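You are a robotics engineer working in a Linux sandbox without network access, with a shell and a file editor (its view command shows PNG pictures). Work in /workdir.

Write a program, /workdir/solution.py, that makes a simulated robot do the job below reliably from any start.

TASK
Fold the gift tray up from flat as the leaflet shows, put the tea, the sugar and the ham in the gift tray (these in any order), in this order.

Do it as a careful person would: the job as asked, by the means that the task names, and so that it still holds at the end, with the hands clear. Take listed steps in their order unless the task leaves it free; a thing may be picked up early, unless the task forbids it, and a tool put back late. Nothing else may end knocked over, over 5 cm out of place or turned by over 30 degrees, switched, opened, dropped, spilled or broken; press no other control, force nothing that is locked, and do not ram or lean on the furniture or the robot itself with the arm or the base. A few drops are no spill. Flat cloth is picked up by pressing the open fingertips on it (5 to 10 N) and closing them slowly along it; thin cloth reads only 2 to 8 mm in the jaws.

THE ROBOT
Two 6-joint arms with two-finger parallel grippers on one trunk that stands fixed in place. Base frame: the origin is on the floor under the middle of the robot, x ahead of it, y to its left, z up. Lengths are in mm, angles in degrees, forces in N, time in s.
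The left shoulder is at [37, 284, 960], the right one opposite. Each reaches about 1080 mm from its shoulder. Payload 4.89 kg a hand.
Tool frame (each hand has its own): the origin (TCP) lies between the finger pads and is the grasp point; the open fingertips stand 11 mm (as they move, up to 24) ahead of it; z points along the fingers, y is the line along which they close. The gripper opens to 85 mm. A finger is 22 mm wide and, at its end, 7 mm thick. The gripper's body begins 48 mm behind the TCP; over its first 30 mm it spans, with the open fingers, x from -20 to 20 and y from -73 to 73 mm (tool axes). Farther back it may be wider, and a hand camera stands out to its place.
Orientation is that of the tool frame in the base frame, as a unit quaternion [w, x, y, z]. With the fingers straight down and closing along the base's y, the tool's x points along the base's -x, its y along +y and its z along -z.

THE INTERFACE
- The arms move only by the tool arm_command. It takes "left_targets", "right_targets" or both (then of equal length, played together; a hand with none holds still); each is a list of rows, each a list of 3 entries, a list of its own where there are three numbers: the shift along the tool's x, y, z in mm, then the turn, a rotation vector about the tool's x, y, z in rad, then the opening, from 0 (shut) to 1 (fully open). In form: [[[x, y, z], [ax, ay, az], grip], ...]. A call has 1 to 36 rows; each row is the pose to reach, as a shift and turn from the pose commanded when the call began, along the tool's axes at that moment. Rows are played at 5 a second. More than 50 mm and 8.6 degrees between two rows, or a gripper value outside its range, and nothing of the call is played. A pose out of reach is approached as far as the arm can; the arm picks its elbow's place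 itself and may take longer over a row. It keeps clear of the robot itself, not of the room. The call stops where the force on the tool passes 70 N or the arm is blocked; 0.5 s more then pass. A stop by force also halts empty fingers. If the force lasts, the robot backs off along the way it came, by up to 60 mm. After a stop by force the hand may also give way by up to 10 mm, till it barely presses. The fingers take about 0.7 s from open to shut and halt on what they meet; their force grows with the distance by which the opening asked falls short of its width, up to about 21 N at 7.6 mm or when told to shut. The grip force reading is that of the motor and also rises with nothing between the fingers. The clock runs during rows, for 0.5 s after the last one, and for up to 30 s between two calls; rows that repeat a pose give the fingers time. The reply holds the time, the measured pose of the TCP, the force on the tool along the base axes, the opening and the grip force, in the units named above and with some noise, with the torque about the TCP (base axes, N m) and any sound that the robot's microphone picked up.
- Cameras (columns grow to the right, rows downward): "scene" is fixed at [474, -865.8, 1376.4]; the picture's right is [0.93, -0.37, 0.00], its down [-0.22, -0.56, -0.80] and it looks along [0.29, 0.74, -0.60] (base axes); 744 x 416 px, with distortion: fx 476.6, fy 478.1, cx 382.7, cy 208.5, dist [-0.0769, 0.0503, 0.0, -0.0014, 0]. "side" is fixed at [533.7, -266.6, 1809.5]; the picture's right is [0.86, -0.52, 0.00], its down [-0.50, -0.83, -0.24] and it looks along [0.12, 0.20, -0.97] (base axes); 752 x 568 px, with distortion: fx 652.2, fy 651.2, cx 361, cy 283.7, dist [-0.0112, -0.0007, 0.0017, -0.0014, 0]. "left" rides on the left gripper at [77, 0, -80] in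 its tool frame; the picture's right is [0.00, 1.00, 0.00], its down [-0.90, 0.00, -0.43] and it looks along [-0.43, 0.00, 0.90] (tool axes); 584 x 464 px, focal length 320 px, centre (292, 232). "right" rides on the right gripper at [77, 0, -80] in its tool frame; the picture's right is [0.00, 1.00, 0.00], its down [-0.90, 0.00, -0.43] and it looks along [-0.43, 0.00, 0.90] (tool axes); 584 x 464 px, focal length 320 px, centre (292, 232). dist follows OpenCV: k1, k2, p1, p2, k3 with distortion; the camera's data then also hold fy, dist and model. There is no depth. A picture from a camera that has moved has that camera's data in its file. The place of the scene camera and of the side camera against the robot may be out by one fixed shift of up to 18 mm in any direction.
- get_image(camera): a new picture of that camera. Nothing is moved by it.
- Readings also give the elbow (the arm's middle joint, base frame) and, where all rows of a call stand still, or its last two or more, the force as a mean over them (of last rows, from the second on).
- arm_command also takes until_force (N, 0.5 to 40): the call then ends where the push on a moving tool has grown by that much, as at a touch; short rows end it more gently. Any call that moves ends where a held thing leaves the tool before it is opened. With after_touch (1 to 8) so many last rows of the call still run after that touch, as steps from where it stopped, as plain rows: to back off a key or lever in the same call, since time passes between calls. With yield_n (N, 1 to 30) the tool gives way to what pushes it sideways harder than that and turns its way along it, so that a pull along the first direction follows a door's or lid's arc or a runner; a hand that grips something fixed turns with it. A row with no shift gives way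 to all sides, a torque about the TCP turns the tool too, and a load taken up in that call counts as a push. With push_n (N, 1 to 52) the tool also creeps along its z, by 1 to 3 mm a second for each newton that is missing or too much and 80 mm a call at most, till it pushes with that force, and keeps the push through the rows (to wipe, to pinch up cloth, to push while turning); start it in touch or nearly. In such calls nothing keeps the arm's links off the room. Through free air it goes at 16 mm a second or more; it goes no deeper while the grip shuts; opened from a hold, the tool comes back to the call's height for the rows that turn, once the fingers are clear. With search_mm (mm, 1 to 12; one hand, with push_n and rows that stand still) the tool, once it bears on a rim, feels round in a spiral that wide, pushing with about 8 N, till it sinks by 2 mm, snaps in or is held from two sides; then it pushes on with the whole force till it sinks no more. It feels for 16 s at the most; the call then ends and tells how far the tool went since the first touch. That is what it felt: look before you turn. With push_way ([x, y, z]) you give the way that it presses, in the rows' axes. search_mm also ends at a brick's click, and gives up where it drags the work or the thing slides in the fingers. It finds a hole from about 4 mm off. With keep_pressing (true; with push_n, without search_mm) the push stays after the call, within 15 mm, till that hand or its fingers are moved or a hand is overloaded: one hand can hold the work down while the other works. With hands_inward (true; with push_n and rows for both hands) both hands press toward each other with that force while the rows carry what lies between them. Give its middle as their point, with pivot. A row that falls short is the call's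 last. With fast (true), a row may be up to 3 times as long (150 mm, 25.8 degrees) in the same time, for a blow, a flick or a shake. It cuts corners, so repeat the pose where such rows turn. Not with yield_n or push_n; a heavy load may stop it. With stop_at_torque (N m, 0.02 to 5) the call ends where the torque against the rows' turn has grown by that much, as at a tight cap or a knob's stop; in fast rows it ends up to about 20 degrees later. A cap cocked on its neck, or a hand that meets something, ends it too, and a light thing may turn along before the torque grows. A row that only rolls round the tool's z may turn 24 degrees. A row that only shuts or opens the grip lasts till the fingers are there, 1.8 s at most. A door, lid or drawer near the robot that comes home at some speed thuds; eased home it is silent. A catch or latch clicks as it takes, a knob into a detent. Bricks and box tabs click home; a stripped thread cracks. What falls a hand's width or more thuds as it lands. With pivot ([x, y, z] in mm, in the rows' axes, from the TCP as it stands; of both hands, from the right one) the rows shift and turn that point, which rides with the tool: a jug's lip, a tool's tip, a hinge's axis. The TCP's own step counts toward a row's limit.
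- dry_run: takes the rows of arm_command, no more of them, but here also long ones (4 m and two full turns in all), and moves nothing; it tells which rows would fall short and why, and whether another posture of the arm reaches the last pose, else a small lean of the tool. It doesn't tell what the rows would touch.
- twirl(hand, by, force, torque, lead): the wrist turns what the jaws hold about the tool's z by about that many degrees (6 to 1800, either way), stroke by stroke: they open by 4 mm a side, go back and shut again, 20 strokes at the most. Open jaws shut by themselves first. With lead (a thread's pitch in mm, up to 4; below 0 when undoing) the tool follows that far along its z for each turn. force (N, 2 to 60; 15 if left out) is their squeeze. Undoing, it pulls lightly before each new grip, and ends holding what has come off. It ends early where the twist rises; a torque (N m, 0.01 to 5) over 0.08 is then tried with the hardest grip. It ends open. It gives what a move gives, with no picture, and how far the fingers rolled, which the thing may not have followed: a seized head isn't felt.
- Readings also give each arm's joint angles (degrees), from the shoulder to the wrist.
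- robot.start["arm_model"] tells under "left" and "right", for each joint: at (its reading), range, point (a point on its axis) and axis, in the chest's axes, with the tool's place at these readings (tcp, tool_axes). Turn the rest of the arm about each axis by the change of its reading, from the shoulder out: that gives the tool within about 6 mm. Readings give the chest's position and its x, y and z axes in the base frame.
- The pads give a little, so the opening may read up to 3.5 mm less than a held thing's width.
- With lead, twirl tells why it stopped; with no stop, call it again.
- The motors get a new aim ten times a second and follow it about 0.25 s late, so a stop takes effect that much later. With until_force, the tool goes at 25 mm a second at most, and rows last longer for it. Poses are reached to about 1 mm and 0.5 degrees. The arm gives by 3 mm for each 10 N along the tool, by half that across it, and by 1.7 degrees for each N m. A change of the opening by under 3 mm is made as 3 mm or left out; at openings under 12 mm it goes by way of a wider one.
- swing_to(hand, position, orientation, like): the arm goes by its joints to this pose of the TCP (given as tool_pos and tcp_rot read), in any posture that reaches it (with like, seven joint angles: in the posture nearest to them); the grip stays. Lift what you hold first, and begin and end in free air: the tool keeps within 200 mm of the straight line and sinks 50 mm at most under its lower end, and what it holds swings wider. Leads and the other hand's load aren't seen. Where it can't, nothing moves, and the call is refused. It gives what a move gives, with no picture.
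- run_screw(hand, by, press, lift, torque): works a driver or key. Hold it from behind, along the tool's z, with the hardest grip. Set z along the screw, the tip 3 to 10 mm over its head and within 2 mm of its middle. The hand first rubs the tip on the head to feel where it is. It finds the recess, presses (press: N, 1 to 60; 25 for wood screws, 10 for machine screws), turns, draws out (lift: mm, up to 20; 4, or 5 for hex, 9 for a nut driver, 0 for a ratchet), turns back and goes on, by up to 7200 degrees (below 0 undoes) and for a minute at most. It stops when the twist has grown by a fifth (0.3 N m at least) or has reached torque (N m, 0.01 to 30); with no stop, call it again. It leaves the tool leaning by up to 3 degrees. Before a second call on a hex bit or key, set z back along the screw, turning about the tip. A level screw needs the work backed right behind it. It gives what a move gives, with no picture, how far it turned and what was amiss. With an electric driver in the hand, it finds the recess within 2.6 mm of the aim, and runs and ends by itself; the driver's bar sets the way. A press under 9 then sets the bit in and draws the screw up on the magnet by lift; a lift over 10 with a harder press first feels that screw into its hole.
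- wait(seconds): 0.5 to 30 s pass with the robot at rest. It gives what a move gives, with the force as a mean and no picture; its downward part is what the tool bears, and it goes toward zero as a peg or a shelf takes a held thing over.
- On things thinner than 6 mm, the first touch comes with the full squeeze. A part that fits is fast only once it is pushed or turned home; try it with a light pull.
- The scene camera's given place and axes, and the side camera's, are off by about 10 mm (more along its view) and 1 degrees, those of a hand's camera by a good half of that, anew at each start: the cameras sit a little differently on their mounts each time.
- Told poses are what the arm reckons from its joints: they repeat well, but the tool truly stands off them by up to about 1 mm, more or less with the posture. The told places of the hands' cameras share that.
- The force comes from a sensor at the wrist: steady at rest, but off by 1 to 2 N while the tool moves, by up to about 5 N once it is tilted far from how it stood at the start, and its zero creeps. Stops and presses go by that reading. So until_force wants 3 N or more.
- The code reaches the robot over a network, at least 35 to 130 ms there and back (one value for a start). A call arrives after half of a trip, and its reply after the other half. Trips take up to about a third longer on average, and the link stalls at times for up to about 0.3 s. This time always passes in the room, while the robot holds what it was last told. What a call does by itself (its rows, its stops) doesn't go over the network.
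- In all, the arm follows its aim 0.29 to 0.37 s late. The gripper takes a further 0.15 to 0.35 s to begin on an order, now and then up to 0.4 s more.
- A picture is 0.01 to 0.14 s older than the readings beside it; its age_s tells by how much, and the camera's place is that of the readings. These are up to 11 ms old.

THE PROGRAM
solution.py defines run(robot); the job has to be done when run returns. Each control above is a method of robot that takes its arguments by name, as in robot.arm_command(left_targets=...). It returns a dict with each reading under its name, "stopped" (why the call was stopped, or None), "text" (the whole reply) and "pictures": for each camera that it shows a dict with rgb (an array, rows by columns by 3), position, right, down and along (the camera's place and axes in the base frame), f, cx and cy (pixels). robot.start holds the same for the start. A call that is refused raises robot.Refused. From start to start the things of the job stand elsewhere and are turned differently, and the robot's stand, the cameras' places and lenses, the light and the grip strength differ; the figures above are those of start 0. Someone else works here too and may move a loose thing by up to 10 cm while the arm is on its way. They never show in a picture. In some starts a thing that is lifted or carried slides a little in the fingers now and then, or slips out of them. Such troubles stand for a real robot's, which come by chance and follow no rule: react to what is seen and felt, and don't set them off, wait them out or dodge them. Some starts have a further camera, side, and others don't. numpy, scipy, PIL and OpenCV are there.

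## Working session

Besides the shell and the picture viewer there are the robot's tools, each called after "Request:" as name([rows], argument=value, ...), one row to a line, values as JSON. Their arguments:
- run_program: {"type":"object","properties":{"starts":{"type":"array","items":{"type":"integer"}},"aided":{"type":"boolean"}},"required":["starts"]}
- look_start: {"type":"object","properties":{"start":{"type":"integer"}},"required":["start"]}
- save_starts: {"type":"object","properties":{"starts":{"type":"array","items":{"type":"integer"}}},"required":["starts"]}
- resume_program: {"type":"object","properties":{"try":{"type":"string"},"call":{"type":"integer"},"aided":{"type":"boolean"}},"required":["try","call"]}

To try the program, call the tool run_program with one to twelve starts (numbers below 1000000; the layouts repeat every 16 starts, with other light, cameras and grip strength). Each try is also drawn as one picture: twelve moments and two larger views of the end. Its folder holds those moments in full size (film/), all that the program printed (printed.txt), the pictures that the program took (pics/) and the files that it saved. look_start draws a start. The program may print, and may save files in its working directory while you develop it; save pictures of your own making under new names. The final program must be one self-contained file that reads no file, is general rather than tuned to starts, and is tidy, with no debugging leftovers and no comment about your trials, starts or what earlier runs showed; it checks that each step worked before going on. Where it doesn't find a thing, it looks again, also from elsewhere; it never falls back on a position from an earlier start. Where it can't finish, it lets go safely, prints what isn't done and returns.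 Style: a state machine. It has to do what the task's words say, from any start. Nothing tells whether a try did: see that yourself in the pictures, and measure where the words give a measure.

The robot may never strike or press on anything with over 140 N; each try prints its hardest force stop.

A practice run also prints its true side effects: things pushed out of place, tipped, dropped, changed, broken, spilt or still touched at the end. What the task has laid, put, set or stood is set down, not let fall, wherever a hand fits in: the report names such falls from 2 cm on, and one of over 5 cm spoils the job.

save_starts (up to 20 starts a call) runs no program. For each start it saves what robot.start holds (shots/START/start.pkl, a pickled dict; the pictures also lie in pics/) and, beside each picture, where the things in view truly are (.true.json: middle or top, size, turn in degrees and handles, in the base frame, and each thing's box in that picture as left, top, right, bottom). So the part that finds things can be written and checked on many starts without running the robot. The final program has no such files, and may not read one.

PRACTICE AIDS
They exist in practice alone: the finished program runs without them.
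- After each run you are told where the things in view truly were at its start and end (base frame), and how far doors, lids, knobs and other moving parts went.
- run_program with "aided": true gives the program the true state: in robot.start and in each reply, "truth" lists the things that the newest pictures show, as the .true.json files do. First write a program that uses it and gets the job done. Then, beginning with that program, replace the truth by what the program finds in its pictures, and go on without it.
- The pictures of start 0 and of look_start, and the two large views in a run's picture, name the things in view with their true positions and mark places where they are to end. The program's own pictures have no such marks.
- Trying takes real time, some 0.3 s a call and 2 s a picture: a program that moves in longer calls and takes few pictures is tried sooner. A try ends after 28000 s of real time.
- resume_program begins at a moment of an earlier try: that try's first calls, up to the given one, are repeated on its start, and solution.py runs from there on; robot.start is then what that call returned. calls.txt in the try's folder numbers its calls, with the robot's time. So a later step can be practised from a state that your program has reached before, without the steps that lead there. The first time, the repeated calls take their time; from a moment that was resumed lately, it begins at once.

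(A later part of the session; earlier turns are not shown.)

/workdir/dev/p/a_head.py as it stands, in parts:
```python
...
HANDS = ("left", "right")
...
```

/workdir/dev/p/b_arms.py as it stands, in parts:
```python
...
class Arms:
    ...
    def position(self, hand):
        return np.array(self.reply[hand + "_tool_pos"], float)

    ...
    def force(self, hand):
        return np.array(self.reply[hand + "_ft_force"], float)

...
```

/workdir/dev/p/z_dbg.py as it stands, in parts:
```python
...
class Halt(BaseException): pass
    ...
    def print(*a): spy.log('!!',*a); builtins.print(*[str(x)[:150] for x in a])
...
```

```bash
cd /workdir; sed -n 395,470p runs/047_start23/log.txt | cut -c1-260; cat dev/mk.sh dev/res.sh dev/p/x_shift.py dev/p/z_dbg.py
```

```text
    305 t669 l20 [740.   95.4 789.5] F[-0.2 -1.1  3.6] w35.5  w 90 88 |l e 90 90 o 46 1 1 |r e 91 90 o 90 99 42 | 742 0 741 90.0 
    306 t675  w 90 88 |l e 90 90 o 46 1 1 |r e 90 90 o 90 99 42 | 742 0 741 90.0 
    307 t682 l30 [740.3 104.7 773.4] F[0.4 3.2 2.4] w9.6  heard: click, click w 89 88 |l e 90 90 o 46 1 1 |r e 90 90 o 90 80 101 | 742 0 741 90.0 
    308 t690 l7 [740.5 104.7 771.6] F[-2.3  4.1  9.6] w9.2  w 90 88 |l e 90 90 o 46 1 1 |r e 90 90 o 90 80 101 | 742 0 741 90.0 
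    309 t692 l6 [740.2 103.5 772. ] F[ 0.  -0.4  0.2] w30.4  w 90 88 |l e 90 90 o 46 1 1 |r e 90 90 o 90 80 99 | 742 0 741 90.0 
    310 t693 l4 [740.5 104.  841.7] F[-0.2  0.  -0.3] w30.4  w 90 88 |l e 90 90 o 46 1 1 |r e 90 90 o 90 80 99 | 742 0 741 90.0 
    311 t694 l1 [742.9 103.6 843.9] F[-0.2  0.  -0.1] w30.4  w 90 88 |l e 90 90 o 46 1 1 |r e 90 90 o 90 80 99 | 742 0 741 90.0 
    312 t696 l1 [742.5 100.2 843.1] F[0.  0.1 0. ] w0.0  w 90 88 |l e 90 90 o 46 1 1 |r e 90 90 o 90 80 99 | 742 0 741 90.0 
    313 t698 l10 [742.7 100.1 823.1] F[-0.5 -0.2  2.3] w0.0 until_force=4.0 stopped in row 10 (left hand): the force on the tool changed by as much as was asked; the  w 90 88 |l e 90 90 o 46 1 1 |r e 90 90 o 90 80 99 | 742 0 741 90.0 
    314 t700 l6 [742.8  99.2 820.9] F[-4.9  1.2 21.2] w0.0 push_n=22  w 90 88 |l e 90 90 o 46 1 1 |r e 90 90 o 90 94 85 | 742 0 741 90.0 
    315 t701 l1 [741.9 100.9 831.4] F[-0.3  0.1 -0.4] w0.0  w 90 88 |l e 90 90 o 46 1 1 |r e 90 90 o 90 94 85 | 742 0 741 90.0 
    316 t702 l1 [743.2 100.7 842.7] F[-0.3 -0.2 -0.6] w0.0  w 90 88 |l e 90 90 o 46 1 1 |r e 90 90 o 90 94 85 | 742 0 741 90.0 
>> inspect (after call 316)
    317 t704 l3 [742.8 101.  899.2] F[ 0.  -0.4 -0.2] w0.0  w 90 88 |l e 90 90 o 46 1 1 |r e 90 90 o 90 94 85 | 742 0 741 90.0 
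    318 t706 l7 [607.6 339.2 954.7] F[ 0.1 -0.5  0.5] w0.0  w 90 88 |l e 90 90 o 46 1 1 |r e 90 90 o 90 94 85 | 742 0 741 90.0 
    319 t708 r6 [748.9 -56.7 886.3] F[ 0.4  1.3 -1. ] w0.0  w 90 88 |l e 90 90 o 46 1 1 |r e 90 90 o 90 94 85 | 742 0 741 90.0 
    320 t709 r1 [749.  -56.8 898.9] F[ 0.6  0.9 -0.5] w0.0  w 90 88 |l e 90 90 o 46 1 1 |r e 90 90 o 90 94 85 | 742 0 741 90.0 
    321 t710 r3 [760.8  -1.2 990.6] F[ 0.6  0.3 -0.6] w0.0  w 90 88 |l e 90 90 o 46 1 1 |r e 90 90 o 90 94 85 | 742 0 741 90.0 
    322 picture right
== inspect: tray [742.2  -1.6 740.4] -0.2 edge 607 0.0 u 0 w [92, 90] e [90, 90, 88, 88] [('rolled', 90), ('raised', 45)]   -> roll 
      truth w 90 88 |l e 90 90 o 46 1 1 |r e 90 90 o 90 94 85 | 742 0 741 90.0 
>> roll (after call 322)
    323 t713 r10 [ 607.1 -342.1  953.8] F[0.3 0.5 0.3] w0.0  w 90 88 |l e 90 90 o 46 1 1 |r e 90 90 o 90 94 85 | 742 0 741 90.0 
    324 t716 l11 [751.4  54.2 841.6] F[-0.5  0.1  0.2] w0.0  w 90 88 |l e 90 90 o 46 1 1 |r e 90 90 o 90 94 85 | 742 0 741 90.0 
    325 t721 l21 [751.4  54.4 767.3] F[-0.6  0.3  2.1] w0.0 until_force=4.0 stopped in row 21 (left hand): the force on the tool changed by as much as was asked; the  w 90 88 |l e 90 90 o 46 1 1 |r e 90 90 o 90 94 85 | 742 0 741 90.0 
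    326 t723 l4 [751.6  54.3 766.6] F[-7.1  1.9 24.3] w0.0 push_n=25  w 90 88 |l e 90 90 o 46 1 1 |r e 90 90 o 90 94 85 | 742 0 741 90.0 
    327 t725 r8 [766.4 -85.3 940.4] F[0.1 0.4 0.6] w0.0  w 90 88 |l e 90 90 o 46 1 1 |r e 90 90 o 90 94 85 | 742 0 741 90.0 
    328 t726 r1 [768.9 -87.1 940.5] F[-0.3  0.9 -0.1] w0.0  w 90 88 |l e 90 90 o 46 1 1 |r e 90 90 o 90 94 85 | 742 0 741 90.0 
    329 picture right
    330 t728 r7 [ 740.3 -271.6  810.8] F[0.2 0.9 0.3] w70.8  w 90 88 |l e 90 90 o 46 1 1 |r e 90 90 o 90 94 85 | 742 0 741 90.0 
    331 t733 r18 [ 741.7 -156.3  858.8] F[ 0.1  0.2 -0.5] w70.3  w 90 88 |l e 90 90 o 88 4 3 |r e 90 90 o 90 94 85 | 742 0 741 90.0 
    332 t736 r14 [ 742.  -101.7  820.4] F[ 0.1 -0.3  2.4] w71.2  w 90 88 |l e 90 90 o 90 68 13 |r e 90 90 o 90 94 85 | 742 0 741 90.0 
    333 t741 r20 [742.9 -97.8 790.8] F[0.1 2.  3.6] w36.0  w 90 88 |l e 90 90 o 89 99 42 |r e 90 90 o 90 94 85 | 742 0 741 90.0 
    334 t748  w 90 88 |l e 90 90 o 89 99 43 |r e 90 90 o 90 94 85 | 742 0 741 90.0 
    335 t752 r30 [ 742.9 -103.9  775.9] F[ 0.4 -0.9 -0.4] w14.4 stopped in row 22 (left hand): the force on the tool passed its limit at 70 N (the reading heard: click, click w 90 88 |l e 90 90 o 90 80 100 |r e 90 90 o 90 94 85 | 743 0 741 90.0 
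!! Setback at the step 'roll': stopped in row 22 (left hand): the force on the tool passed its limit at 70 N (the readings are from after the stop); the commanded pose is now the measured one
    336 t754 r2 [ 743.3 -102.3  776. ] F[0.1 1.  0. ] w23.6  w 90 89 |l e 90 90 o 90 80 99 |r e 90 90 o 90 94 85 | 743 0 741 90.0 
    337 t756 r5 [ 743.  -102.2  899.4] F[-0.2  0.9 -0.5] w23.6  w 90 89 |l e 90 90 o 90 80 99 |r e 90 90 o 90 94 85 | 743 0 741 90.0 
    338 t756 r1 [ 742.6 -103.7  898.2] F[0.  0.6 0.1] w23.6  w 90 89 |l e 90 90 o 90 80 99 |r e 90 90 o 90 94 85 | 743 0 741 90.0 
    339 t758 l6 [752.   54.6 898.2] F[-0.8  0.3 -0.9] w0.0  w 90 89 |l e 90 90 o 90 80 99 |r e 90 90 o 90 94 85 | 743 0 741 90.0 
    340 t761 l9 [607.2 338.8 952.4] F[-0.5 -0.2  0.1] w0.0 r9 [ 606.4 -340.4  953.8] F[-0.1  0.8 -0.3] w0.0  w 90 89 |l e 90 90 o 90 80 99 |r e 90 90 o 90 94 85 | 743 0 741 90.0 
    341 t762 l1 [606.9 339.1 954.3] F[-0.2 -0.5  0. ] w0.0  w 90 89 |l e 90 90 o 90 80 99 |r e 90 90 o 90 94 85 | 743 0 741 90.0 
>> inspect (after call 341)
    342 t765 r10 [760.2  -0.6 989.8] F[-0.2  0.4  0. ] w0.0  w 90 89 |l e 90 90 o 90 80 99 |r e 90 90 o 90 94 85 | 743 0 741 90.0 
    343 picture right
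== inspect: tray [743.2  -0.9 740.4] -0.4 edge 607 0.0 u 0 w [92, 92] e [90, 90, 90, 90] [('rolled', 90), ('rolled', 90)]   -> roll 
      truth w 90 89 |l e 90 90 o 90 80 99 |r e 90 90 o 90 94 85 | 743 0 741 90.0 
>> roll (after call 343)
    344 t768 r10 [ 606.8 -340.4  954. ] F[ 0.   1.  -0.3] w0.0  w 90 89 |l e 90 90 o 90 80 99 |r e 90 90 o 90 94 85 | 743 0 741 90.0 
    345 t771 l11 [753.7  55.5 842.6] F[-0.3  0.1  0.6] w0.0  w 90 89 |l e 90 90 o 90 80 99 |r e 90 90 o 90 94 85 | 743 0 741 90.0 
    346 t772 l1 [751.8  54.9 840.9] F[-0.3  0.4  0.7] w0.0  w 90 89 |l e 90 90 o 90 80 99 |r e 90 90 o 90 94 85 | 743 0 741 90.0 
    347 t777 l21 [751.8  54.8 767.3] F[-0.4  0.4  1.8] w0.0 until_force=4.0 stopped in row 21 (left hand): the force on the tool changed by as much as was asked; the  w 90 89 |l e 90 90 o 90 80 99 |r e 90 90 o 90 94 85 | 743 0 741 90.0 
    348 t778 l4 [751.8  54.6 766.5] F[-7.5  1.6 23.9] w0.0 push_n=25  w 90 89 |l e 90 90 o 90 80 99 |r e 90 90 o 90 94 85 | 743 0 741 90.0 
    349 t780 r8 [768.6 -86.  940. ] F[ 0.1  1.  -0.1] w0.0  w 90 89 |l e 90 90 o 90 80 99 |r e 90 90 o 90 94 85 | 743 0 741 90.0 
    350 picture right
    351 t782 r4 [741.8 -97.7 839.9] F[0.  1.1 0.2] w55.6  w 90 89 |l e 90 90 o 90 80 99 |r e 90 90 o 90 94 85 | 743 0 741 90.0 
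    352 t785 r12 [741.9 -98.  779.4] F[0.1 1.1 0.3] w55.6 until_force=6  w 90 89 |l e 90 90 o 90 80 99 |r e 90 90 o 90 94 85 | 743 0 741 90.0 
    353 t792 r28 [ 742.1 -105.6  773.1] F[ 0.9  3.6 -0.5] w9.6  w 90 89 |l e 90 90 o 90 82 99 |r e 90 90 o 90 94 85 | 743 0 741 90.0 
    354 t795 r7 [ 742.4 -105.5  773.2] F[-1.1 -0.1  8.9] w9.6  w 90 89 |l e 90 90 o 90 82 99 |r e 90 90 o 90 94 85 | 743 0 741 90.0 
    355 t797 r6 [ 741.8 -105.1  772.3] F[ 0.2  0.9 -0.3] w30.4  w 90 89 |l e 90 90 o 90 82 97 |r e 90 90 o 90 94 85 | 743 0 741 90.0 
    356 t798 r4 [ 742.2 -105.4  842.9] F[ 0.3  1.3 -1. ] w30.4  w 90 89 |l e 90 90 o 90 82 97 |r e 90 90 o 90 94 85 | 743 0 741 90.0 
    357 t800 r1 [ 741.9 -102.6  842.3] F[ 0.5  1.2 -0.5] w0.0  w 90 89 |l e 90 90 o 90 82 97 |r e 90 90 o 90 94 85 | 743 0 741 90.0 
    358 t802 r10 [ 742.3 -102.1  822.6] F[0.3 0.8 1.4] w0.0 until_force=4.0 stopped in row 10 (right hand): the force on the tool changed by as much as was asked; the w 90 89 |l e 90 90 o 90 82 97 |r e 90 90 o 90 94 85 | 743 0 741 90.0 
    359 t804 r6 [ 742.  -101.6  820.6] F[-4.9  1.2 22.8] w0.0 push_n=22  w 90 89 |l e 90 90 o 90 95 84 |r e 90 90 o 90 94 85 | 743 0 741 90.0 
    360 t805 r1 [ 743.3 -103.3  831.2] F[ 0.4  0.8 -0.8] w0.0  w 90 89 |l e 90 90 o 90 95 84 |r e 90 90 o 90 94 85 | 743 0 741 90.0 
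    361 t806 r1 [ 743.4 -103.1  843.1] F[ 0.2  0.7 -0.3] w0.0  w 90 89 |l e 90 90 o 90 95 84 |r e 90 90 o 90 94 85 | 743 0 741 90.0 
>> inspect (after call 361)
    362 t808 l6 [752.1  56.  886.4] F[-0.7  0.1 -0.1] w0.0  w 90 89 |l e 90 90 o 90 95 84 |r e 90 90 o 90 94 85 | 743 0 741 90.0 
    363 t809 l1 [751.7  54.7 898.1] F[-0.4  0.2  0.1] w0.0  w 90 89 |l e 90 90 o 90 95 84 |r e 90 90 o 90 94 85 | 743 0 741 90.0 
    364 t812 l9 [607.6 341.  952.8] F[-0.5 -0.7  0.2] w0.0  w 90 89 |l e 90 90 o 90 95 84 |r e 90 90 o 90 94 85 | 743 0 741 90.0 
    365 t812 l1 [607.1 338.6 954.3] F[-0.2 -0.2  0.4] w0.0  w 90 89 |l e 90 90 o 90 95 84 |r e 90 90 o 90 94 85 | 743 0 741 90.0 
    366 t814 r3 [ 743.7 -101.6  899. ] F[ 0.3  0.8 -0.3] w0.0  w 90 89 |l e 90 90 o 90 95 84 |r e 90 90 o 90 94 85 | 743 0 741 90.0 
    367 t815 r4 [761.3   0.4 989.9] F[ 0.1  0.7 -0.5] w0.0  w 90 89 |l e 90 90 o 90 95 84 |r e 90 90 o 90 94 85 | 743 0 741 90.0 
    368 picture right
== inspect: tray [743.2  -0.4 740.4] -0.3 edge 607 0.0 u 0 w [92, 92] e [90, 90, 90, 90] [('rolled', 90), ('rolled', 90)] {'tea': ([890.0, 374.0], -90), 'ham': ([809.0, -286.0], -72), 'sugar': ([724.0, -335.0], -90)}  -> pack 
      truth w 90 89 |l e 90 90 o 90 95 84 |r e 90 90 o 90 94 85 | 743 0 741 90.0 
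#!/bin/bash
cd /workdir/dev/p; cat a_head.py b_arms.py c_eyes.py d_job.py "$@" > /workdir/solution.py; python3 -m py_compile /workdir/solution.py
#!/bin/bash
# res.sh TRY CALL [extra files]  : dev build that resumes at a saved state
cd /workdir; t=$1; c=$2; shift; shift
python3 - <<P
d=eval(open('runs/$t/states.txt').read())
open('dev/p/y_res.py','w').write('RESUME='+repr(($c,*d[$c]))+'\n')
print(d[$c][0])
P
dev/mk.sh z_dbg.py y_res.py "$@"
def tweak(job):
    rng=np.random.default_rng(int(abs(job.arms.position('left')[0]*10)))
    def off():
        return rng.uniform(45,100)*heading(rng.uniform(0,360))
    for name in ('slide','carry','long_wall','ears','outer_wall','roll','pack'):
        def w(f=getattr(job,name),name=name):
            if job.visits[name]==1:
                d=off(); job.robot.log('!! SHIFT',name,d)
                job.tray=Frame(job.tray.origin+d,job.tray.yaw+rng.uniform(-10,10))
            return f()
        setattr(job,name,w)
    pick=job.pick_up; seen=set()
    def p(name,hand):
        if name not in seen:
            seen.add(name); d=off(); job.robot.log('!! SHIFT',name,d)
            job.goods[name]=Frame(job.goods[name].origin+d,job.goods[name].yaw)
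        return pick(name,hand)
    job.pick_up=p

# ======== development only ========
import pickle, traceback, builtins
np.set_printoptions(precision=1, suppress=True, linewidth=220)
class Spy:
    def __init__(s,r):
        s.r=r; s.start=r.start; s.Refused=r.Refused; s.n=0; s.truth={}; s.f=open('log.txt','w'); s.last=r.start; s.note(r.start); s.pics=[]
    def note(s,rep):
        for t in rep.get('truth') or []: s.truth[t['name']]=t
    def log(s,*a): builtins.print(*a,file=s.f,flush=True)
    def angles(s):
        if 'gift tray' not in s.truth: return ''
        g=lambda n:('%.0f'%s.truth['gift tray '+n]['now']) if 'gift tray '+n in s.truth else '?'
        T=s.truth['gift tray']
        return ' '.join(['w',g('back wall'),g('front wall'),*[f"|{e[0]} e {g(e+' back ear')} {g(e+' front ear')} o {g(e+' outer wall')} {g(e+' wall top')} {g(e+' inner wall')}" for e in HANDS],'|',*['%.0f'%v for v in T['centre']],str(T['yaw']),str(T['tilt'] or '')])
    def call(s,name,**k):
        rep=getattr(s.r,name)(**k); s.n+=1; s.note(rep)
        if name!='get_image':
            s.last=rep
            hs=[h for h in HANDS if h+'_targets' in k]
            extra=[l for l in rep['text'].splitlines() if not l.startswith(('left_','right_','t:','chest','left joints','right joints','stopped','stops so far'))]
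            s.log(f"    {s.n} t{rep['t']:.0f}",*[f"{h[0]}{len(k[h+'_targets'])} {np.array(rep[h+'_tool_pos'])} F{np.array(rep[h+'_ft_force'])} w{rep[h+'_width']}" for h in hs],*[f'{a}={b}' for a,b in k.items() if a in('until_force','push_n')],(rep['stopped'] or '')[:90],*extra,s.angles())
        else:
            s.log(f"    {s.n} picture {k['camera']}"); s.pics.append((s.n,k['camera'],{a:b for a,b in rep['pictures'][k['camera']].items() if a!='rgb'},dict(s.truth)))
        return rep
    def arm_command(s,**k): return s.call('arm_command',**k)
    def get_image(s,**k): return s.call('get_image',**k)
    def wait(s,**k): return s.call('wait',**k)
    def dry_run(s,**k): return s.r.dry_run(**k)
STOP_AT=None
class Halt(BaseException): pass
def spy_states(job,spy):
    for name in ('survey','calibrate','inspect','clear','slide','carry','long_wall','ears','outer_wall','roll','seat','pack'):
        if not hasattr(job,name): continue
        def w(f=getattr(job,name),name=name):
            pass
            spy.log(f'>> {name} (after call {spy.n})')
            saved[spy.n]=(name,freeze({k:v for k,v in job.__dict__.items() if k not in('robot','arms','survey_pictures') and not callable(v)}),freeze(job.arms.aim))
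            if name==STOP_AT: raise Halt()
            r=f()
            if name in('inspect','calibrate','survey'):
                F=job.folds
                spy.log(f'== {name}: tray',job.tray.origin,round(job.tray.yaw,1),'edge',round(job.edge.origin[0]),round(job.edge.yaw,1),'u',job.bench_u,
                        '' if F is None else f'w {list(F.walls.values())} e {list(F.ears.values())} {[(v[0],v[1][0]) for v in F.ends.values()]}',{n:(g.origin[:2].round().tolist(),round(g.yaw)) for n,g in job.goods.items()} if name=='calibrate' or len(job.locked)==2 else '',job.mount if name=='calibrate' else '','->',r,'\n      truth',spy.angles())
            return r
        setattr(job,name,w)
saved={}
def freeze(v):
    if isinstance(v,Frame): return ('#F',v.origin.tolist(),float(v.yaw))
    if isinstance(v,Pose): return ('#P',*[freeze(x) for x in v])
    if isinstance(v,Folds): return ('#O',*[freeze(x) for x in v])
    if isinstance(v,np.ndarray): return ('#A',v.tolist())
    if isinstance(v,Counter): return ('#C',dict(v))
    if isinstance(v,set): return set(v)
    if isinstance(v,dict): return {k:freeze(x) for k,x in v.items()}
    if isinstance(v,(list,tuple)): return type(v)(freeze(x) for x in v)
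    if isinstance(v,np.generic): return v.item()
    return v
def thaw(v):
    if isinstance(v,tuple) and v and isinstance(v[0],str) and v[0][0]=='#':
        return {'#F':lambda:Frame(v[1],v[2]),'#P':lambda:Pose(*map(thaw,v[1:])),'#O':lambda:Folds(*map(thaw,v[1:])),'#A':lambda:np.array(v[1]),'#C':lambda:Counter(v[1])}[v[0]]()
    if isinstance(v,dict): return {k:thaw(x) for k,x in v.items()}
    if isinstance(v,(list,tuple)): return type(v)(thaw(x) for x in v)
    return v
RESUME=None
def tweak(job): pass
def run(robot):
    global print
    spy=Spy(robot)
    def print(*a): spy.log('!!',*a); builtins.print(*[str(x)[:150] for x in a])
    job=Job(spy); state='survey'
    if RESUME:
        spy.n,state,d,aim=RESUME; job.__dict__.update(thaw(d)); job.arms.aim=thaw(aim) if aim else job.arms.aim
        job.visits[state]-=1
    state=tweak(job) or state
    spy_states(job,spy)
    try: job.run(state)
    except Halt: pass
    except Exception: spy.log(traceback.format_exc()); raise
    finally:
        pickle.dump((spy.pics,job.mount,job.height),open('pics.pkl','wb')); open('states.txt','w').write(repr(saved))
```

```bash
cd /workdir; grep -h -o "row [0-9]* ([a-z]* hand): the force on the tool passed its limit at [0-9]* N" runs/*/log.txt runs/*/printed.txt 2>/dev/null | sort | uniq -c; grep -l "passed its limit" runs/*/log.txt; cat runs/047_start23/printed.txt; sed -n 333,338p runs/047_start23/calls.txt | cut -c1-300; cat dev/p/x_t.py dev/p/x_t2.py dev/p/x_stop.py
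```

```text
      3 row 10 (left hand): the force on the tool passed its limit at 70 N
      3 row 14 (right hand): the force on the tool passed its limit at 70 N
      1 row 17 (right hand): the force on the tool passed its limit at 130 N
      1 row 18 (left hand): the force on the tool passed its limit at 107 N
      3 row 22 (left hand): the force on the tool passed its limit at 70 N
      3 row 24 (right hand): the force on the tool passed its limit at 70 N
      3 row 3 (right hand): the force on the tool passed its limit at 70 N
      6 row 7 (left hand): the force on the tool passed its limit at 74 N
      6 row 7 (left hand): the force on the tool passed its limit at 75 N
      3 row 8 (left hand): the force on the tool passed its limit at 75 N
runs/034_start18/log.txt
runs/034_start20/log.txt
runs/034_start25/log.txt
runs/035_start18/log.txt
runs/047_start23/log.txt
Setback at the step 'slide': the blank has moved
Setback at the step 'long_wall': the tray has moved
Setback at the step 'carry': the wall isn't between the fingers
Setback at the step 'ears': the card isn't felt where it was seen
Setback at the step 'outer_wall': the tray has moved
Setback at the step 'roll': the tray has moved
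Setback at the step 'roll': stopped in row 22 (left hand): the force on the tool passed its limit at 70 N (the readings are from after the stop); the 
Setback at the step 'pack': the tea is no longer there
The gift tray is folded, and the tea, the sugar and the ham are in it.
333 740.9 s arm_command
334 747.6 s wait
335 752.4 s arm_command
336 753.8 s arm_command
337 755.5 s arm_command
338 756.5 s arm_command
DROP={}
def tweak(job):
    A=job.arms; play=A.play; job.packed={"ham","sugar"}
    def p2(paths,step=40.0,turn=8.0,**o):
        if job.held and not o:
            hand=job.held[0]; name=next(n for n in GOODS if n not in job.packed)
            if name in DROP:
                rows=A.subdivide(paths,step/5,turn)[hand]
                k=[i for i,p in enumerate(rows) if job.gap_to_tray(p.position)<DROP[name] and p.position[2]>job.height+85]
                if k:
                    del DROP[name]
                    play({hand:[rows[k[0]]]},step,turn); w=A.aim[hand].opening
                    play({hand:[A.aim[hand]._replace(opening=w+14)]*3}); builtins.print('dropped',name)
                    play({hand:[A.aim[hand]._replace(opening=w)]*3})
        return play(paths,step,turn,**o)
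    A.play=p2
DROP.update(tea=-65)
def tweak(job):
    A=job.arms; play=A.play
    def p2(paths,step=40.0,turn=8.0,**o):
        if 'push_n' in o and step==12.0:
            rows=A.subdivide(paths,step,turn); n=len(rows['left'])
            cuts=[0,7]+list(range(8,n+1))
            for a,b in zip(cuts,cuts[1:]):
                play({h:rows[h][a:b] for h in HANDS},30,8.5,**o)
                T=job.robot.truth['gift tray']; F=Frame(T['centre'],T['yaw']-90)
                builtins.print(b,[(np.array(F.local(A.tips(h))),round(A.tips(h)[2]-job.height,1),A.force(h)) for h in HANDS],T['yaw'])
            raise Halt()
        return play(paths,step,turn,**o)
    A.play=p2
STOP_AT='pack'
```

```bash
cd /workdir; cat > dev/p/x_t.py <<'E'
def tweak(job):
    sq=job.squeeze
    def s(hand,path):
        try: sq(hand,path)
        finally:
            A=job.arms
            builtins.print(len(path),[(h,A.position(h),A.force(h),A.reply[h+'_ft_torque']) for h in HANDS],A.reply['stopped'])
    job.squeeze=s
    pt=job.press_tabs
    def p(hand): raise Halt()
    job.press_tabs=p
STOP_AT='inspect'
E
dev/res.sh 047_start23 322 x_t.py
```

```text
roll
```

Request:
resume_program(try="047_start23", call=322, aided=true)

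```text
start 23: the program ran to its end; ended at 761 s after 17 calls; force stops 0; side effects: gift is still touched; gift right roll is still touched; picture: runs/048_start23/film.png
truly, at the start (base frame, mm): gift tray middle [773.0, 26.0, 741.0], turned -101.0 degrees; tea middle [889.0, 367.0, 750.0], turned 179.0 degrees; gift tray inside top [777.0, 25.0, 743.0], turned -101.0 degrees; sugar middle [723.0, -334.0, 750.0], turned 2.0 degrees; ham middle [810.0, -284.0, 751.0], turned -43.0 degrees; gift tray left front ear middle [707.0, 175.0, 741.0], turned to 0.0 degrees (shut 90.0, open 0.0); gift tray front wall middle [680.0, 44.0, 741.0], turned to 0.0 degrees (shut 90.0, open 0.0); gift tray right inner wall middle [736.0, -168.0, 741.0], turned to 0.0 degrees (shut 90.0, open 0.0); gift tray right front ear middle [656.0, -89.0, 741.0], turned to 0.0 degrees (shut 90.0, open 0.0); gift tray right wall top middle [741.0, -138.0, 741.0], turned to 0.0 degrees (shut 90.0, open 0.0); gift tray left outer wall middle [798.0, 159.0, 741.0], turned to 0.0 degrees (shut 90.0, open 0.0); gift tray right outer wall middle [747.0, -108.0, 741.0], turned to 0.0 degrees (shut 90.0, open 0.0); gift tray left wall top middle [804.0, 190.0, 741.0], turned to 0.0 degrees (shut 90.0, open 0.0); gift tray left inner wall middle [810.0, 220.0, 741.0], turned to 0.0 degrees (shut 90.0, open 0.0); gift tray right back ear middle [839.0, -124.0, 741.0], turned to 0.0 degrees (shut 90.0, open 0.0); gift tray left back ear middle [889.0, 141.0, 741.0], turned to 0.0 degrees (shut 90.0, open 0.0)
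truly, at the end (base frame, mm): gift tray middle [742.0, 0.0, 741.0], turned 90.0 degrees; tea middle [889.0, 367.0, 750.0], turned 179.0 degrees; gift tray inside top [738.0, 0.0, 743.0], turned 90.0 degrees; sugar middle [723.0, -334.0, 750.0], turned 2.0 degrees; ham middle [810.0, -284.0, 751.0], turned -43.0 degrees; gift tray left wall top middle [742.0, -106.0, 797.0], turned to 80.6 degrees (shut 90.0, open 0.0); gift tray right inner wall middle [742.0, 101.0, 769.0], turned to 84.8 degrees (shut 90.0, open 0.0); gift tray right outer wall middle [742.0, 108.0, 769.0], turned to 89.4 degrees (shut 90.0, open 0.0); gift tray right front ear middle [779.0, 105.0, 768.0], turned to 89.6 degrees (shut 90.0, open 0.0); gift tray right wall top middle [742.0, 105.0, 796.0], turned to 94.4 degrees (shut 90.0, open 0.0); gift tray right back ear middle [705.0, 105.0, 768.0], turned to 89.6 degrees (shut 90.0, open 0.0); gift tray left inner wall middle [742.0, -102.0, 771.0], turned to 98.5 degrees (shut 90.0, open 0.0); gift tray left outer wall middle [742.0, -109.0, 769.0], turned to 89.6 degrees (shut 90.0, open 0.0); gift tray front wall middle [809.0, 0.0, 769.0], turned to 89.1 degrees (shut 90.0, open 0.0); gift tray left front ear middle [779.0, -106.0, 768.0], turned to 89.6 degrees (shut 90.0, open 0.0); gift tray left back ear middle [705.0, -106.0, 768.0], turned to 89.6 degrees (shut 90.0, open 0.0)
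truly, parts that move: gift tray left front ear turns from 90 (shut) to 0 (open) degrees: 0 at the start, -61.2 to 153 on the way, 89.6 at the end; gift tray front wall turns from 90 (shut) to 0 (open) degrees: 0 at the start, 0 to 155.5 on the way, 89.1 at the end; gift tray right inner wall turns from 90 (shut) to 0 (open) degrees: 0 at the start, 0 to 100.8 on the way, 84.8 at the end; gift tray right front ear turns from 90 (shut) to 0 (open) degrees: 0 at the start, -61.2 to 150.6 on the way, 89.6 at the end; gift tray right wall top turns from 90 (shut) to 0 (open) degrees: 0 at the start, 0 to 99.2 on the way, 94.4 at the end; gift tray left outer wall turns from 90 (shut) to 0 (open) degrees: 0 at the start, 0 to 90.5 on the way, 89.6 at the end; gift tray right outer wall turns from 90 (shut) to 0 (open) degrees: 0 at the start, 0 to 90.5 on the way, 89.4 at the end; gift tray left wall top turns from 90 (shut) to 0 (open) degrees: 0 at the start, 0 to 98.7 on the way, 80.6 at the end
5 [('left', array([751.7,  54.3, 766.6]), array([-4.4,  1.4, 24.9]), [0.44, 0.27, -0.13]), ('right', array([743. , -97.5, 791.1]), array([0.2, 2.2, 3.4]), [-0.08, -0.01, 0.01])] None
9 [('left', array([751.9,  54.3, 766.6]), array([-3.7, -0.6, 25.5]), [0.33, 0.08, 0.03]), ('right', array([ 743.1, -105.8,  775.4]), array([2.5, 1.4, 1.4]), [-0.16, 0.12, -0.01])] None
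2 [('left', array([751.9,  54.3, 766.6]), array([-3.1, -0.5, 25.8]), [0.41, 0.32, -0.15]), ('right', array([ 742.3, -105.8,  774. ]), array([-1.1,  0.2,  9.3]), [-0.22, -0.01, 0.09])] None
2 [('left', array([751.9,  54.3, 766.5]), array([-3.9, -0.8, 25.4]), [0.39, 0.07, 0.02]), ('right', array([ 743.1, -105.9,  772.7]), array([-0.1,  0.6, -0.2]), [-0.1, 0.0, -0.01])] None
```

```bash
cd /workdir; cat > solution.py <<'E'
def run(robot):
    print(robot.start['text'])
E
grep -n "gripper_force\|elbow" runs/047_start23/log.txt | head -3; sed -n 1,12p runs/047_start23/calls.txt
```

```text
1 1.6 s arm_command
2 1.6 s get_image
3 1.7 s get_image
4 3.5 s arm_command
5 3.5 s get_image
6 3.6 s get_image
7 6.1 s arm_command
8 8.4 s arm_command
9 8.4 s get_image
10 11.6 s arm_command
11 15.3 s arm_command
12 17.7 s arm_command
```

Request:
resume_program(try="047_start23", call=335, aided=true)

```text
start 23: the program ran to its end; ended at 752 s after 0 calls; force stops 1, the hardest at 70 N; side effects: gift is still touched; gift left side is still touched; gift left inner is still touched; picture: runs/049_start23/film.png
truly, at the start (base frame, mm): gift tray middle [773.0, 26.0, 741.0], turned -101.0 degrees; tea middle [889.0, 367.0, 750.0], turned 179.0 degrees; gift tray inside top [777.0, 25.0, 743.0], turned -101.0 degrees; sugar middle [723.0, -334.0, 750.0], turned 2.0 degrees; ham middle [810.0, -284.0, 751.0], turned -43.0 degrees; gift tray left front ear middle [707.0, 175.0, 741.0], turned to 0.0 degrees (shut 90.0, open 0.0); gift tray front wall middle [680.0, 44.0, 741.0], turned to 0.0 degrees (shut 90.0, open 0.0); gift tray right inner wall middle [736.0, -168.0, 741.0], turned to 0.0 degrees (shut 90.0, open 0.0); gift tray right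 front ear middle [656.0, -89.0, 741.0], turned to 0.0 degrees (shut 90.0, open 0.0); gift tray right wall top middle [741.0, -138.0, 741.0], turned to 0.0 degrees (shut 90.0, open 0.0); gift tray left outer wall middle [798.0, 159.0, 741.0], turned to 0.0 degrees (shut 90.0, open 0.0); gift tray right outer wall middle [747.0, -108.0, 741.0], turned to 0.0 degrees (shut 90.0, open 0.0); gift tray left wall top middle [804.0, 190.0, 741.0], turned to 0.0 degrees (shut 90.0, open 0.0); gift tray left inner wall middle [810.0, 220.0, 741.0], turned to 0.0 degrees (shut 90.0, open 0.0); gift tray right back ear middle [839.0, -124.0, 741.0], turned to 0.0 degrees (shut 90.0, open 0.0); gift tray left back ear middle [889.0, 141.0, 741.0], turned to 0.0 degrees (shut 90.0, open 0.0)
truly, at the end (base frame, mm): gift tray middle [743.0, 0.0, 742.0], turned 90.0 degrees; tea middle [889.0, 367.0, 750.0], turned 179.0 degrees; sugar middle [723.0, -334.0, 750.0], turned 2.0 degrees; ham middle [810.0, -284.0, 751.0], turned -43.0 degrees; gift tray left inner wall middle [742.0, -101.0, 771.0], turned to 100.2 degrees (shut 90.0, open 0.0); gift tray left outer wall middle [742.0, -108.0, 769.0], turned to 90.4 degrees (shut 90.0, open 0.0); gift tray left wall top middle [742.0, -104.0, 797.0], turned to 80.0 degrees (shut 90.0, open 0.0); gift tray left back ear middle [705.0, -105.0, 768.0], turned to 90.0 degrees (shut 90.0, open 0.0); gift tray right outer wall middle [743.0, 109.0, 769.0], turned to 89.5 degrees (shut 90.0, open 0.0); gift tray right wall top middle [743.0, 106.0, 796.0], turned to 94.4 degrees (shut 90.0, open 0.0); gift tray front wall middle [810.0, 0.0, 769.0], turned to 88.4 degrees (shut 90.0, open 0.0); gift tray back wall middle [676.0, 0.0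, 769.0], turned to 89.5 degrees (shut 90.0, open 0.0); leaflet middle [1159.0, 132.0, 873.0], turned -91.0 degrees
truly, parts that move: gift tray left front ear turns from 90 (shut) to 0 (open) degrees: 0 at the start, 0 to 90.1 on the way, 90 at the end; gift tray front wall turns from 90 (shut) to 0 (open) degrees: 0 at the start, 0 to 88.4 on the way, 88.4 at the end; gift tray right inner wall turns from 90 (shut) to 0 (open) degrees: 0 at the start, 0 to 84.8 on the way, 84.8 at the end; gift tray right front ear turns from 90 (shut) to 0 (open) degrees: 0 at the start, 0 to 0 on the way, 0 at the end; gift tray right wall top turns from 90 (shut) to 0 (open) degrees: 0 at the start, 0 to 94.4 on the way, 94.4 at the end; gift tray left outer wall turns from 90 (shut) to 0 (open) degrees: 0 at the start, 0 to 90.5 on the way, 90.4 at the end; gift tray right outer wall turns from 90 (shut) to 0 (open) degrees: 0 at the start, 0 to 89.5 on the way, 89.5 at the end; gift tray left wall top turns from 90 (shut) to 0 (open) degrees: 0 at the start, 0 to 98.7 on the way, 80 at the end
t: 752.4
left_tool_pos: [752.3, 54.9, 767.2]
left_tcp_rot: [0.001, 0.002, 0.997, -0.074]
left_ft_force: [-1.9, 1.7, 4.1]
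left_ft_torque: [0.04, -0.06, 0.0]
left_width: 0.0
left_gripper_force: 21.6
left_joint angles: [15.4, 51.4, 0.0, 73.2, 126.9, 81.8, 15.3]
left_elbow: [378.0, 325.1, 1224.7]
right_tool_pos: [742.9, -103.8, 775.9]
right_tcp_rot: [0.0, 0.002, 0.997, -0.079]
right_ft_force: [0.4, -0.9, -0.4]
right_ft_torque: [-0.14, 0.04, 0.0]
right_width: 14.4
right_gripper_force: 1.5
right_joint angles: [17.4, 50.4, 0.0, 72.2, 119.9, 98.6, 17.9]
right_elbow: [370.0, -316.1, 1231.0]
right joints allow a turn about the tool's z of: [150.0, -190.0]
chest position: [-0.1, 0.0, 960.0]
chest axes: [[1.0, 0.0, 0.0002], [0.0, 1.0, 0.0], [-0.0002, 0.0, 1.0]]
heard: click, click
stops so far: 1, the hardest at 70 N
stopped in row 22 (left hand): the force on the tool passed its limit at 70 N (the readings are from after the stop); the commanded pose is now the measured one
```

```bash
cd /workdir; ls runs/049_start23 runs/049_start23/film; python3 -c "
from PIL import Image; print(Image.open('runs/049_start23/film.png').size)"
```

```text
runs/049_start23:
calls.txt
film
film.png
printed.txt
solution.py

runs/049_start23/film:
00_710s.png
01_710s.png
02_710s.png
03_752s.png
04_752s.png
05_752s.png
06_752s.png
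07_752s.png
08_752s.png
09_752s.png
10_752s.png
11_752s.png
(1280, 1000)
```

View /workdir/runs/049_start23/film.png

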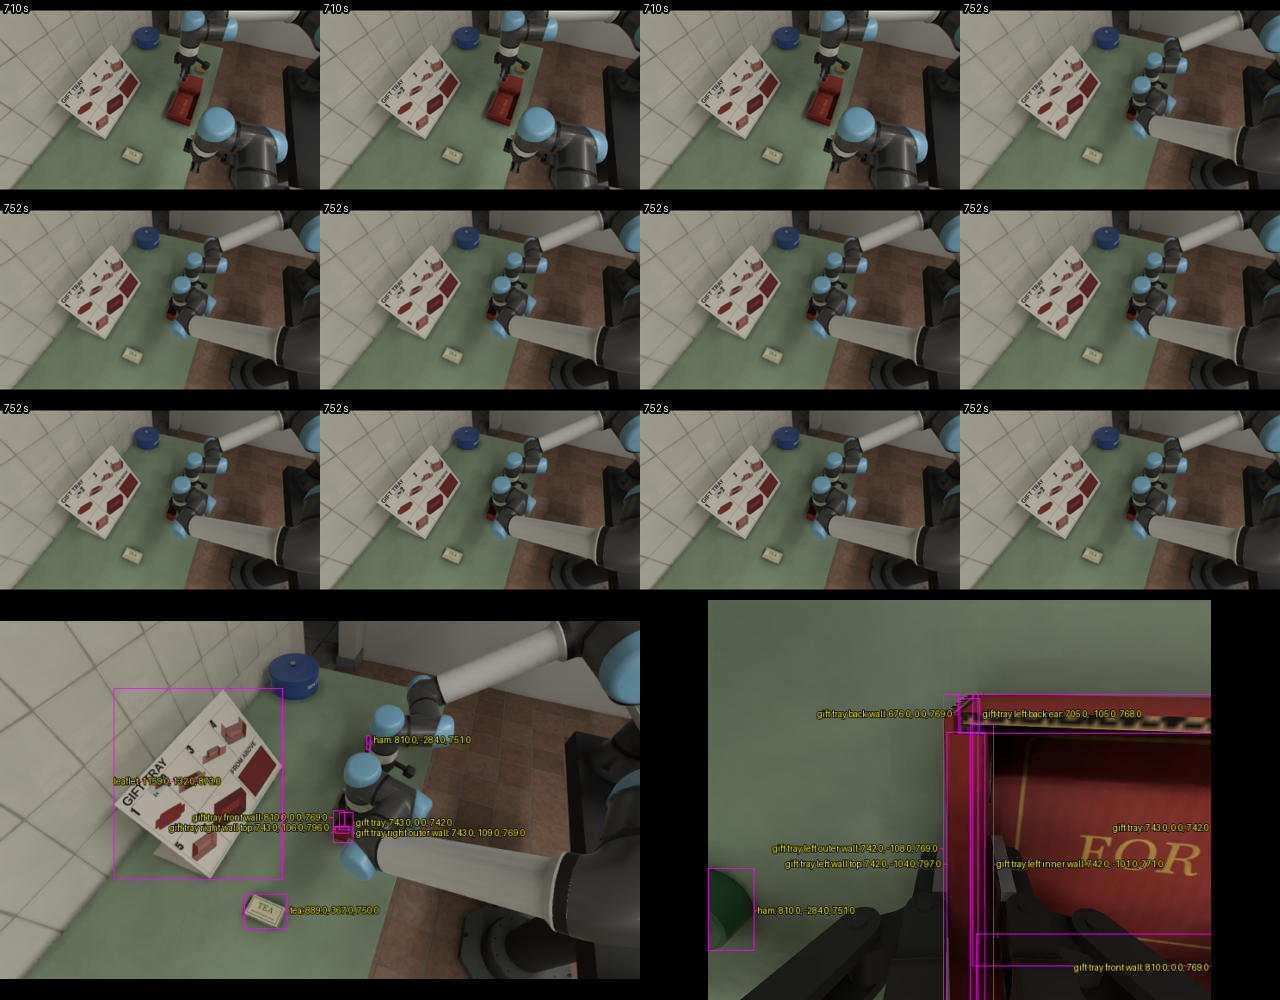

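```bash
cd /workdir; dev/mk.sh; awk 'length>116 {print FILENAME": "FNR": "length}' dev/p/[a-d]_*.py; python3 - <<'E'
import re,ast
src=open('solution.py').read()
t=ast.parse(src)
names=set()
for n in ast.walk(t):
    if isinstance(n,(ast.FunctionDef,ast.ClassDef)): names.add(n.name)
    if isinstance(n,ast.Assign):
        for x in n.targets:
            for y in ast.walk(x):
                if isinstance(y,ast.Name): names.add(y.id)
                if isinstance(y,ast.Attribute): names.add(y.attr)
for n in sorted(names):
    if len(re.findall(r'\b'+n+r'\b',src))<2: print('unused',n)
E
python3 -m pyflakes solution.py 2>&1 | head; cat dev/ed.py; cat dev/sum.sh
```

```text
dev/p/c_eyes.py: 354: 119
dev/p/d_job.py: 103: 117
dev/p/d_job.py: 369: 117
dev/p/d_job.py: 484: 124
dev/p/d_job.py: 489: 119
dev/p/d_job.py: 524: 123
dev/p/d_job.py: 537: 123
dev/p/d_job.py: 685: 117
python3.13: No module named pyflakes
def sub(f,a,b):
    f='/workdir/dev/p/'+f
    s=open(f).read(); assert s.count(a)==1,(f,a,s.count(a)); open(f,'w').write(s.replace(a,b))
def between(f,a,b,new):
    "replaces from the start of a up to the start of b"
    f='/workdir/dev/p/'+f
    s=open(f).read(); assert s.count(a)==1,(a,s.count(a)); i=s.index(a); j=s.index(b,i+1)
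    open(f,'w').write(s[:i]+new+s[j:])
A,B,C,D,ZD='a_head.py','b_arms.py','c_eyes.py','d_job.py','z_dbg.py'
#!/bin/bash
# sum.sh TRY... : states in order, setbacks
for t in "$@"; do t=$(basename $t); echo "$t: $(grep -E '^>>' /workdir/runs/$t/log.txt | awk '$2!="inspect"{printf "%s@%d ",$2,$5}')"; grep -E "^!!|Traceback|Error" /workdir/runs/$t/log.txt | grep -v "is folded, and" | cut -c1-170; done
```

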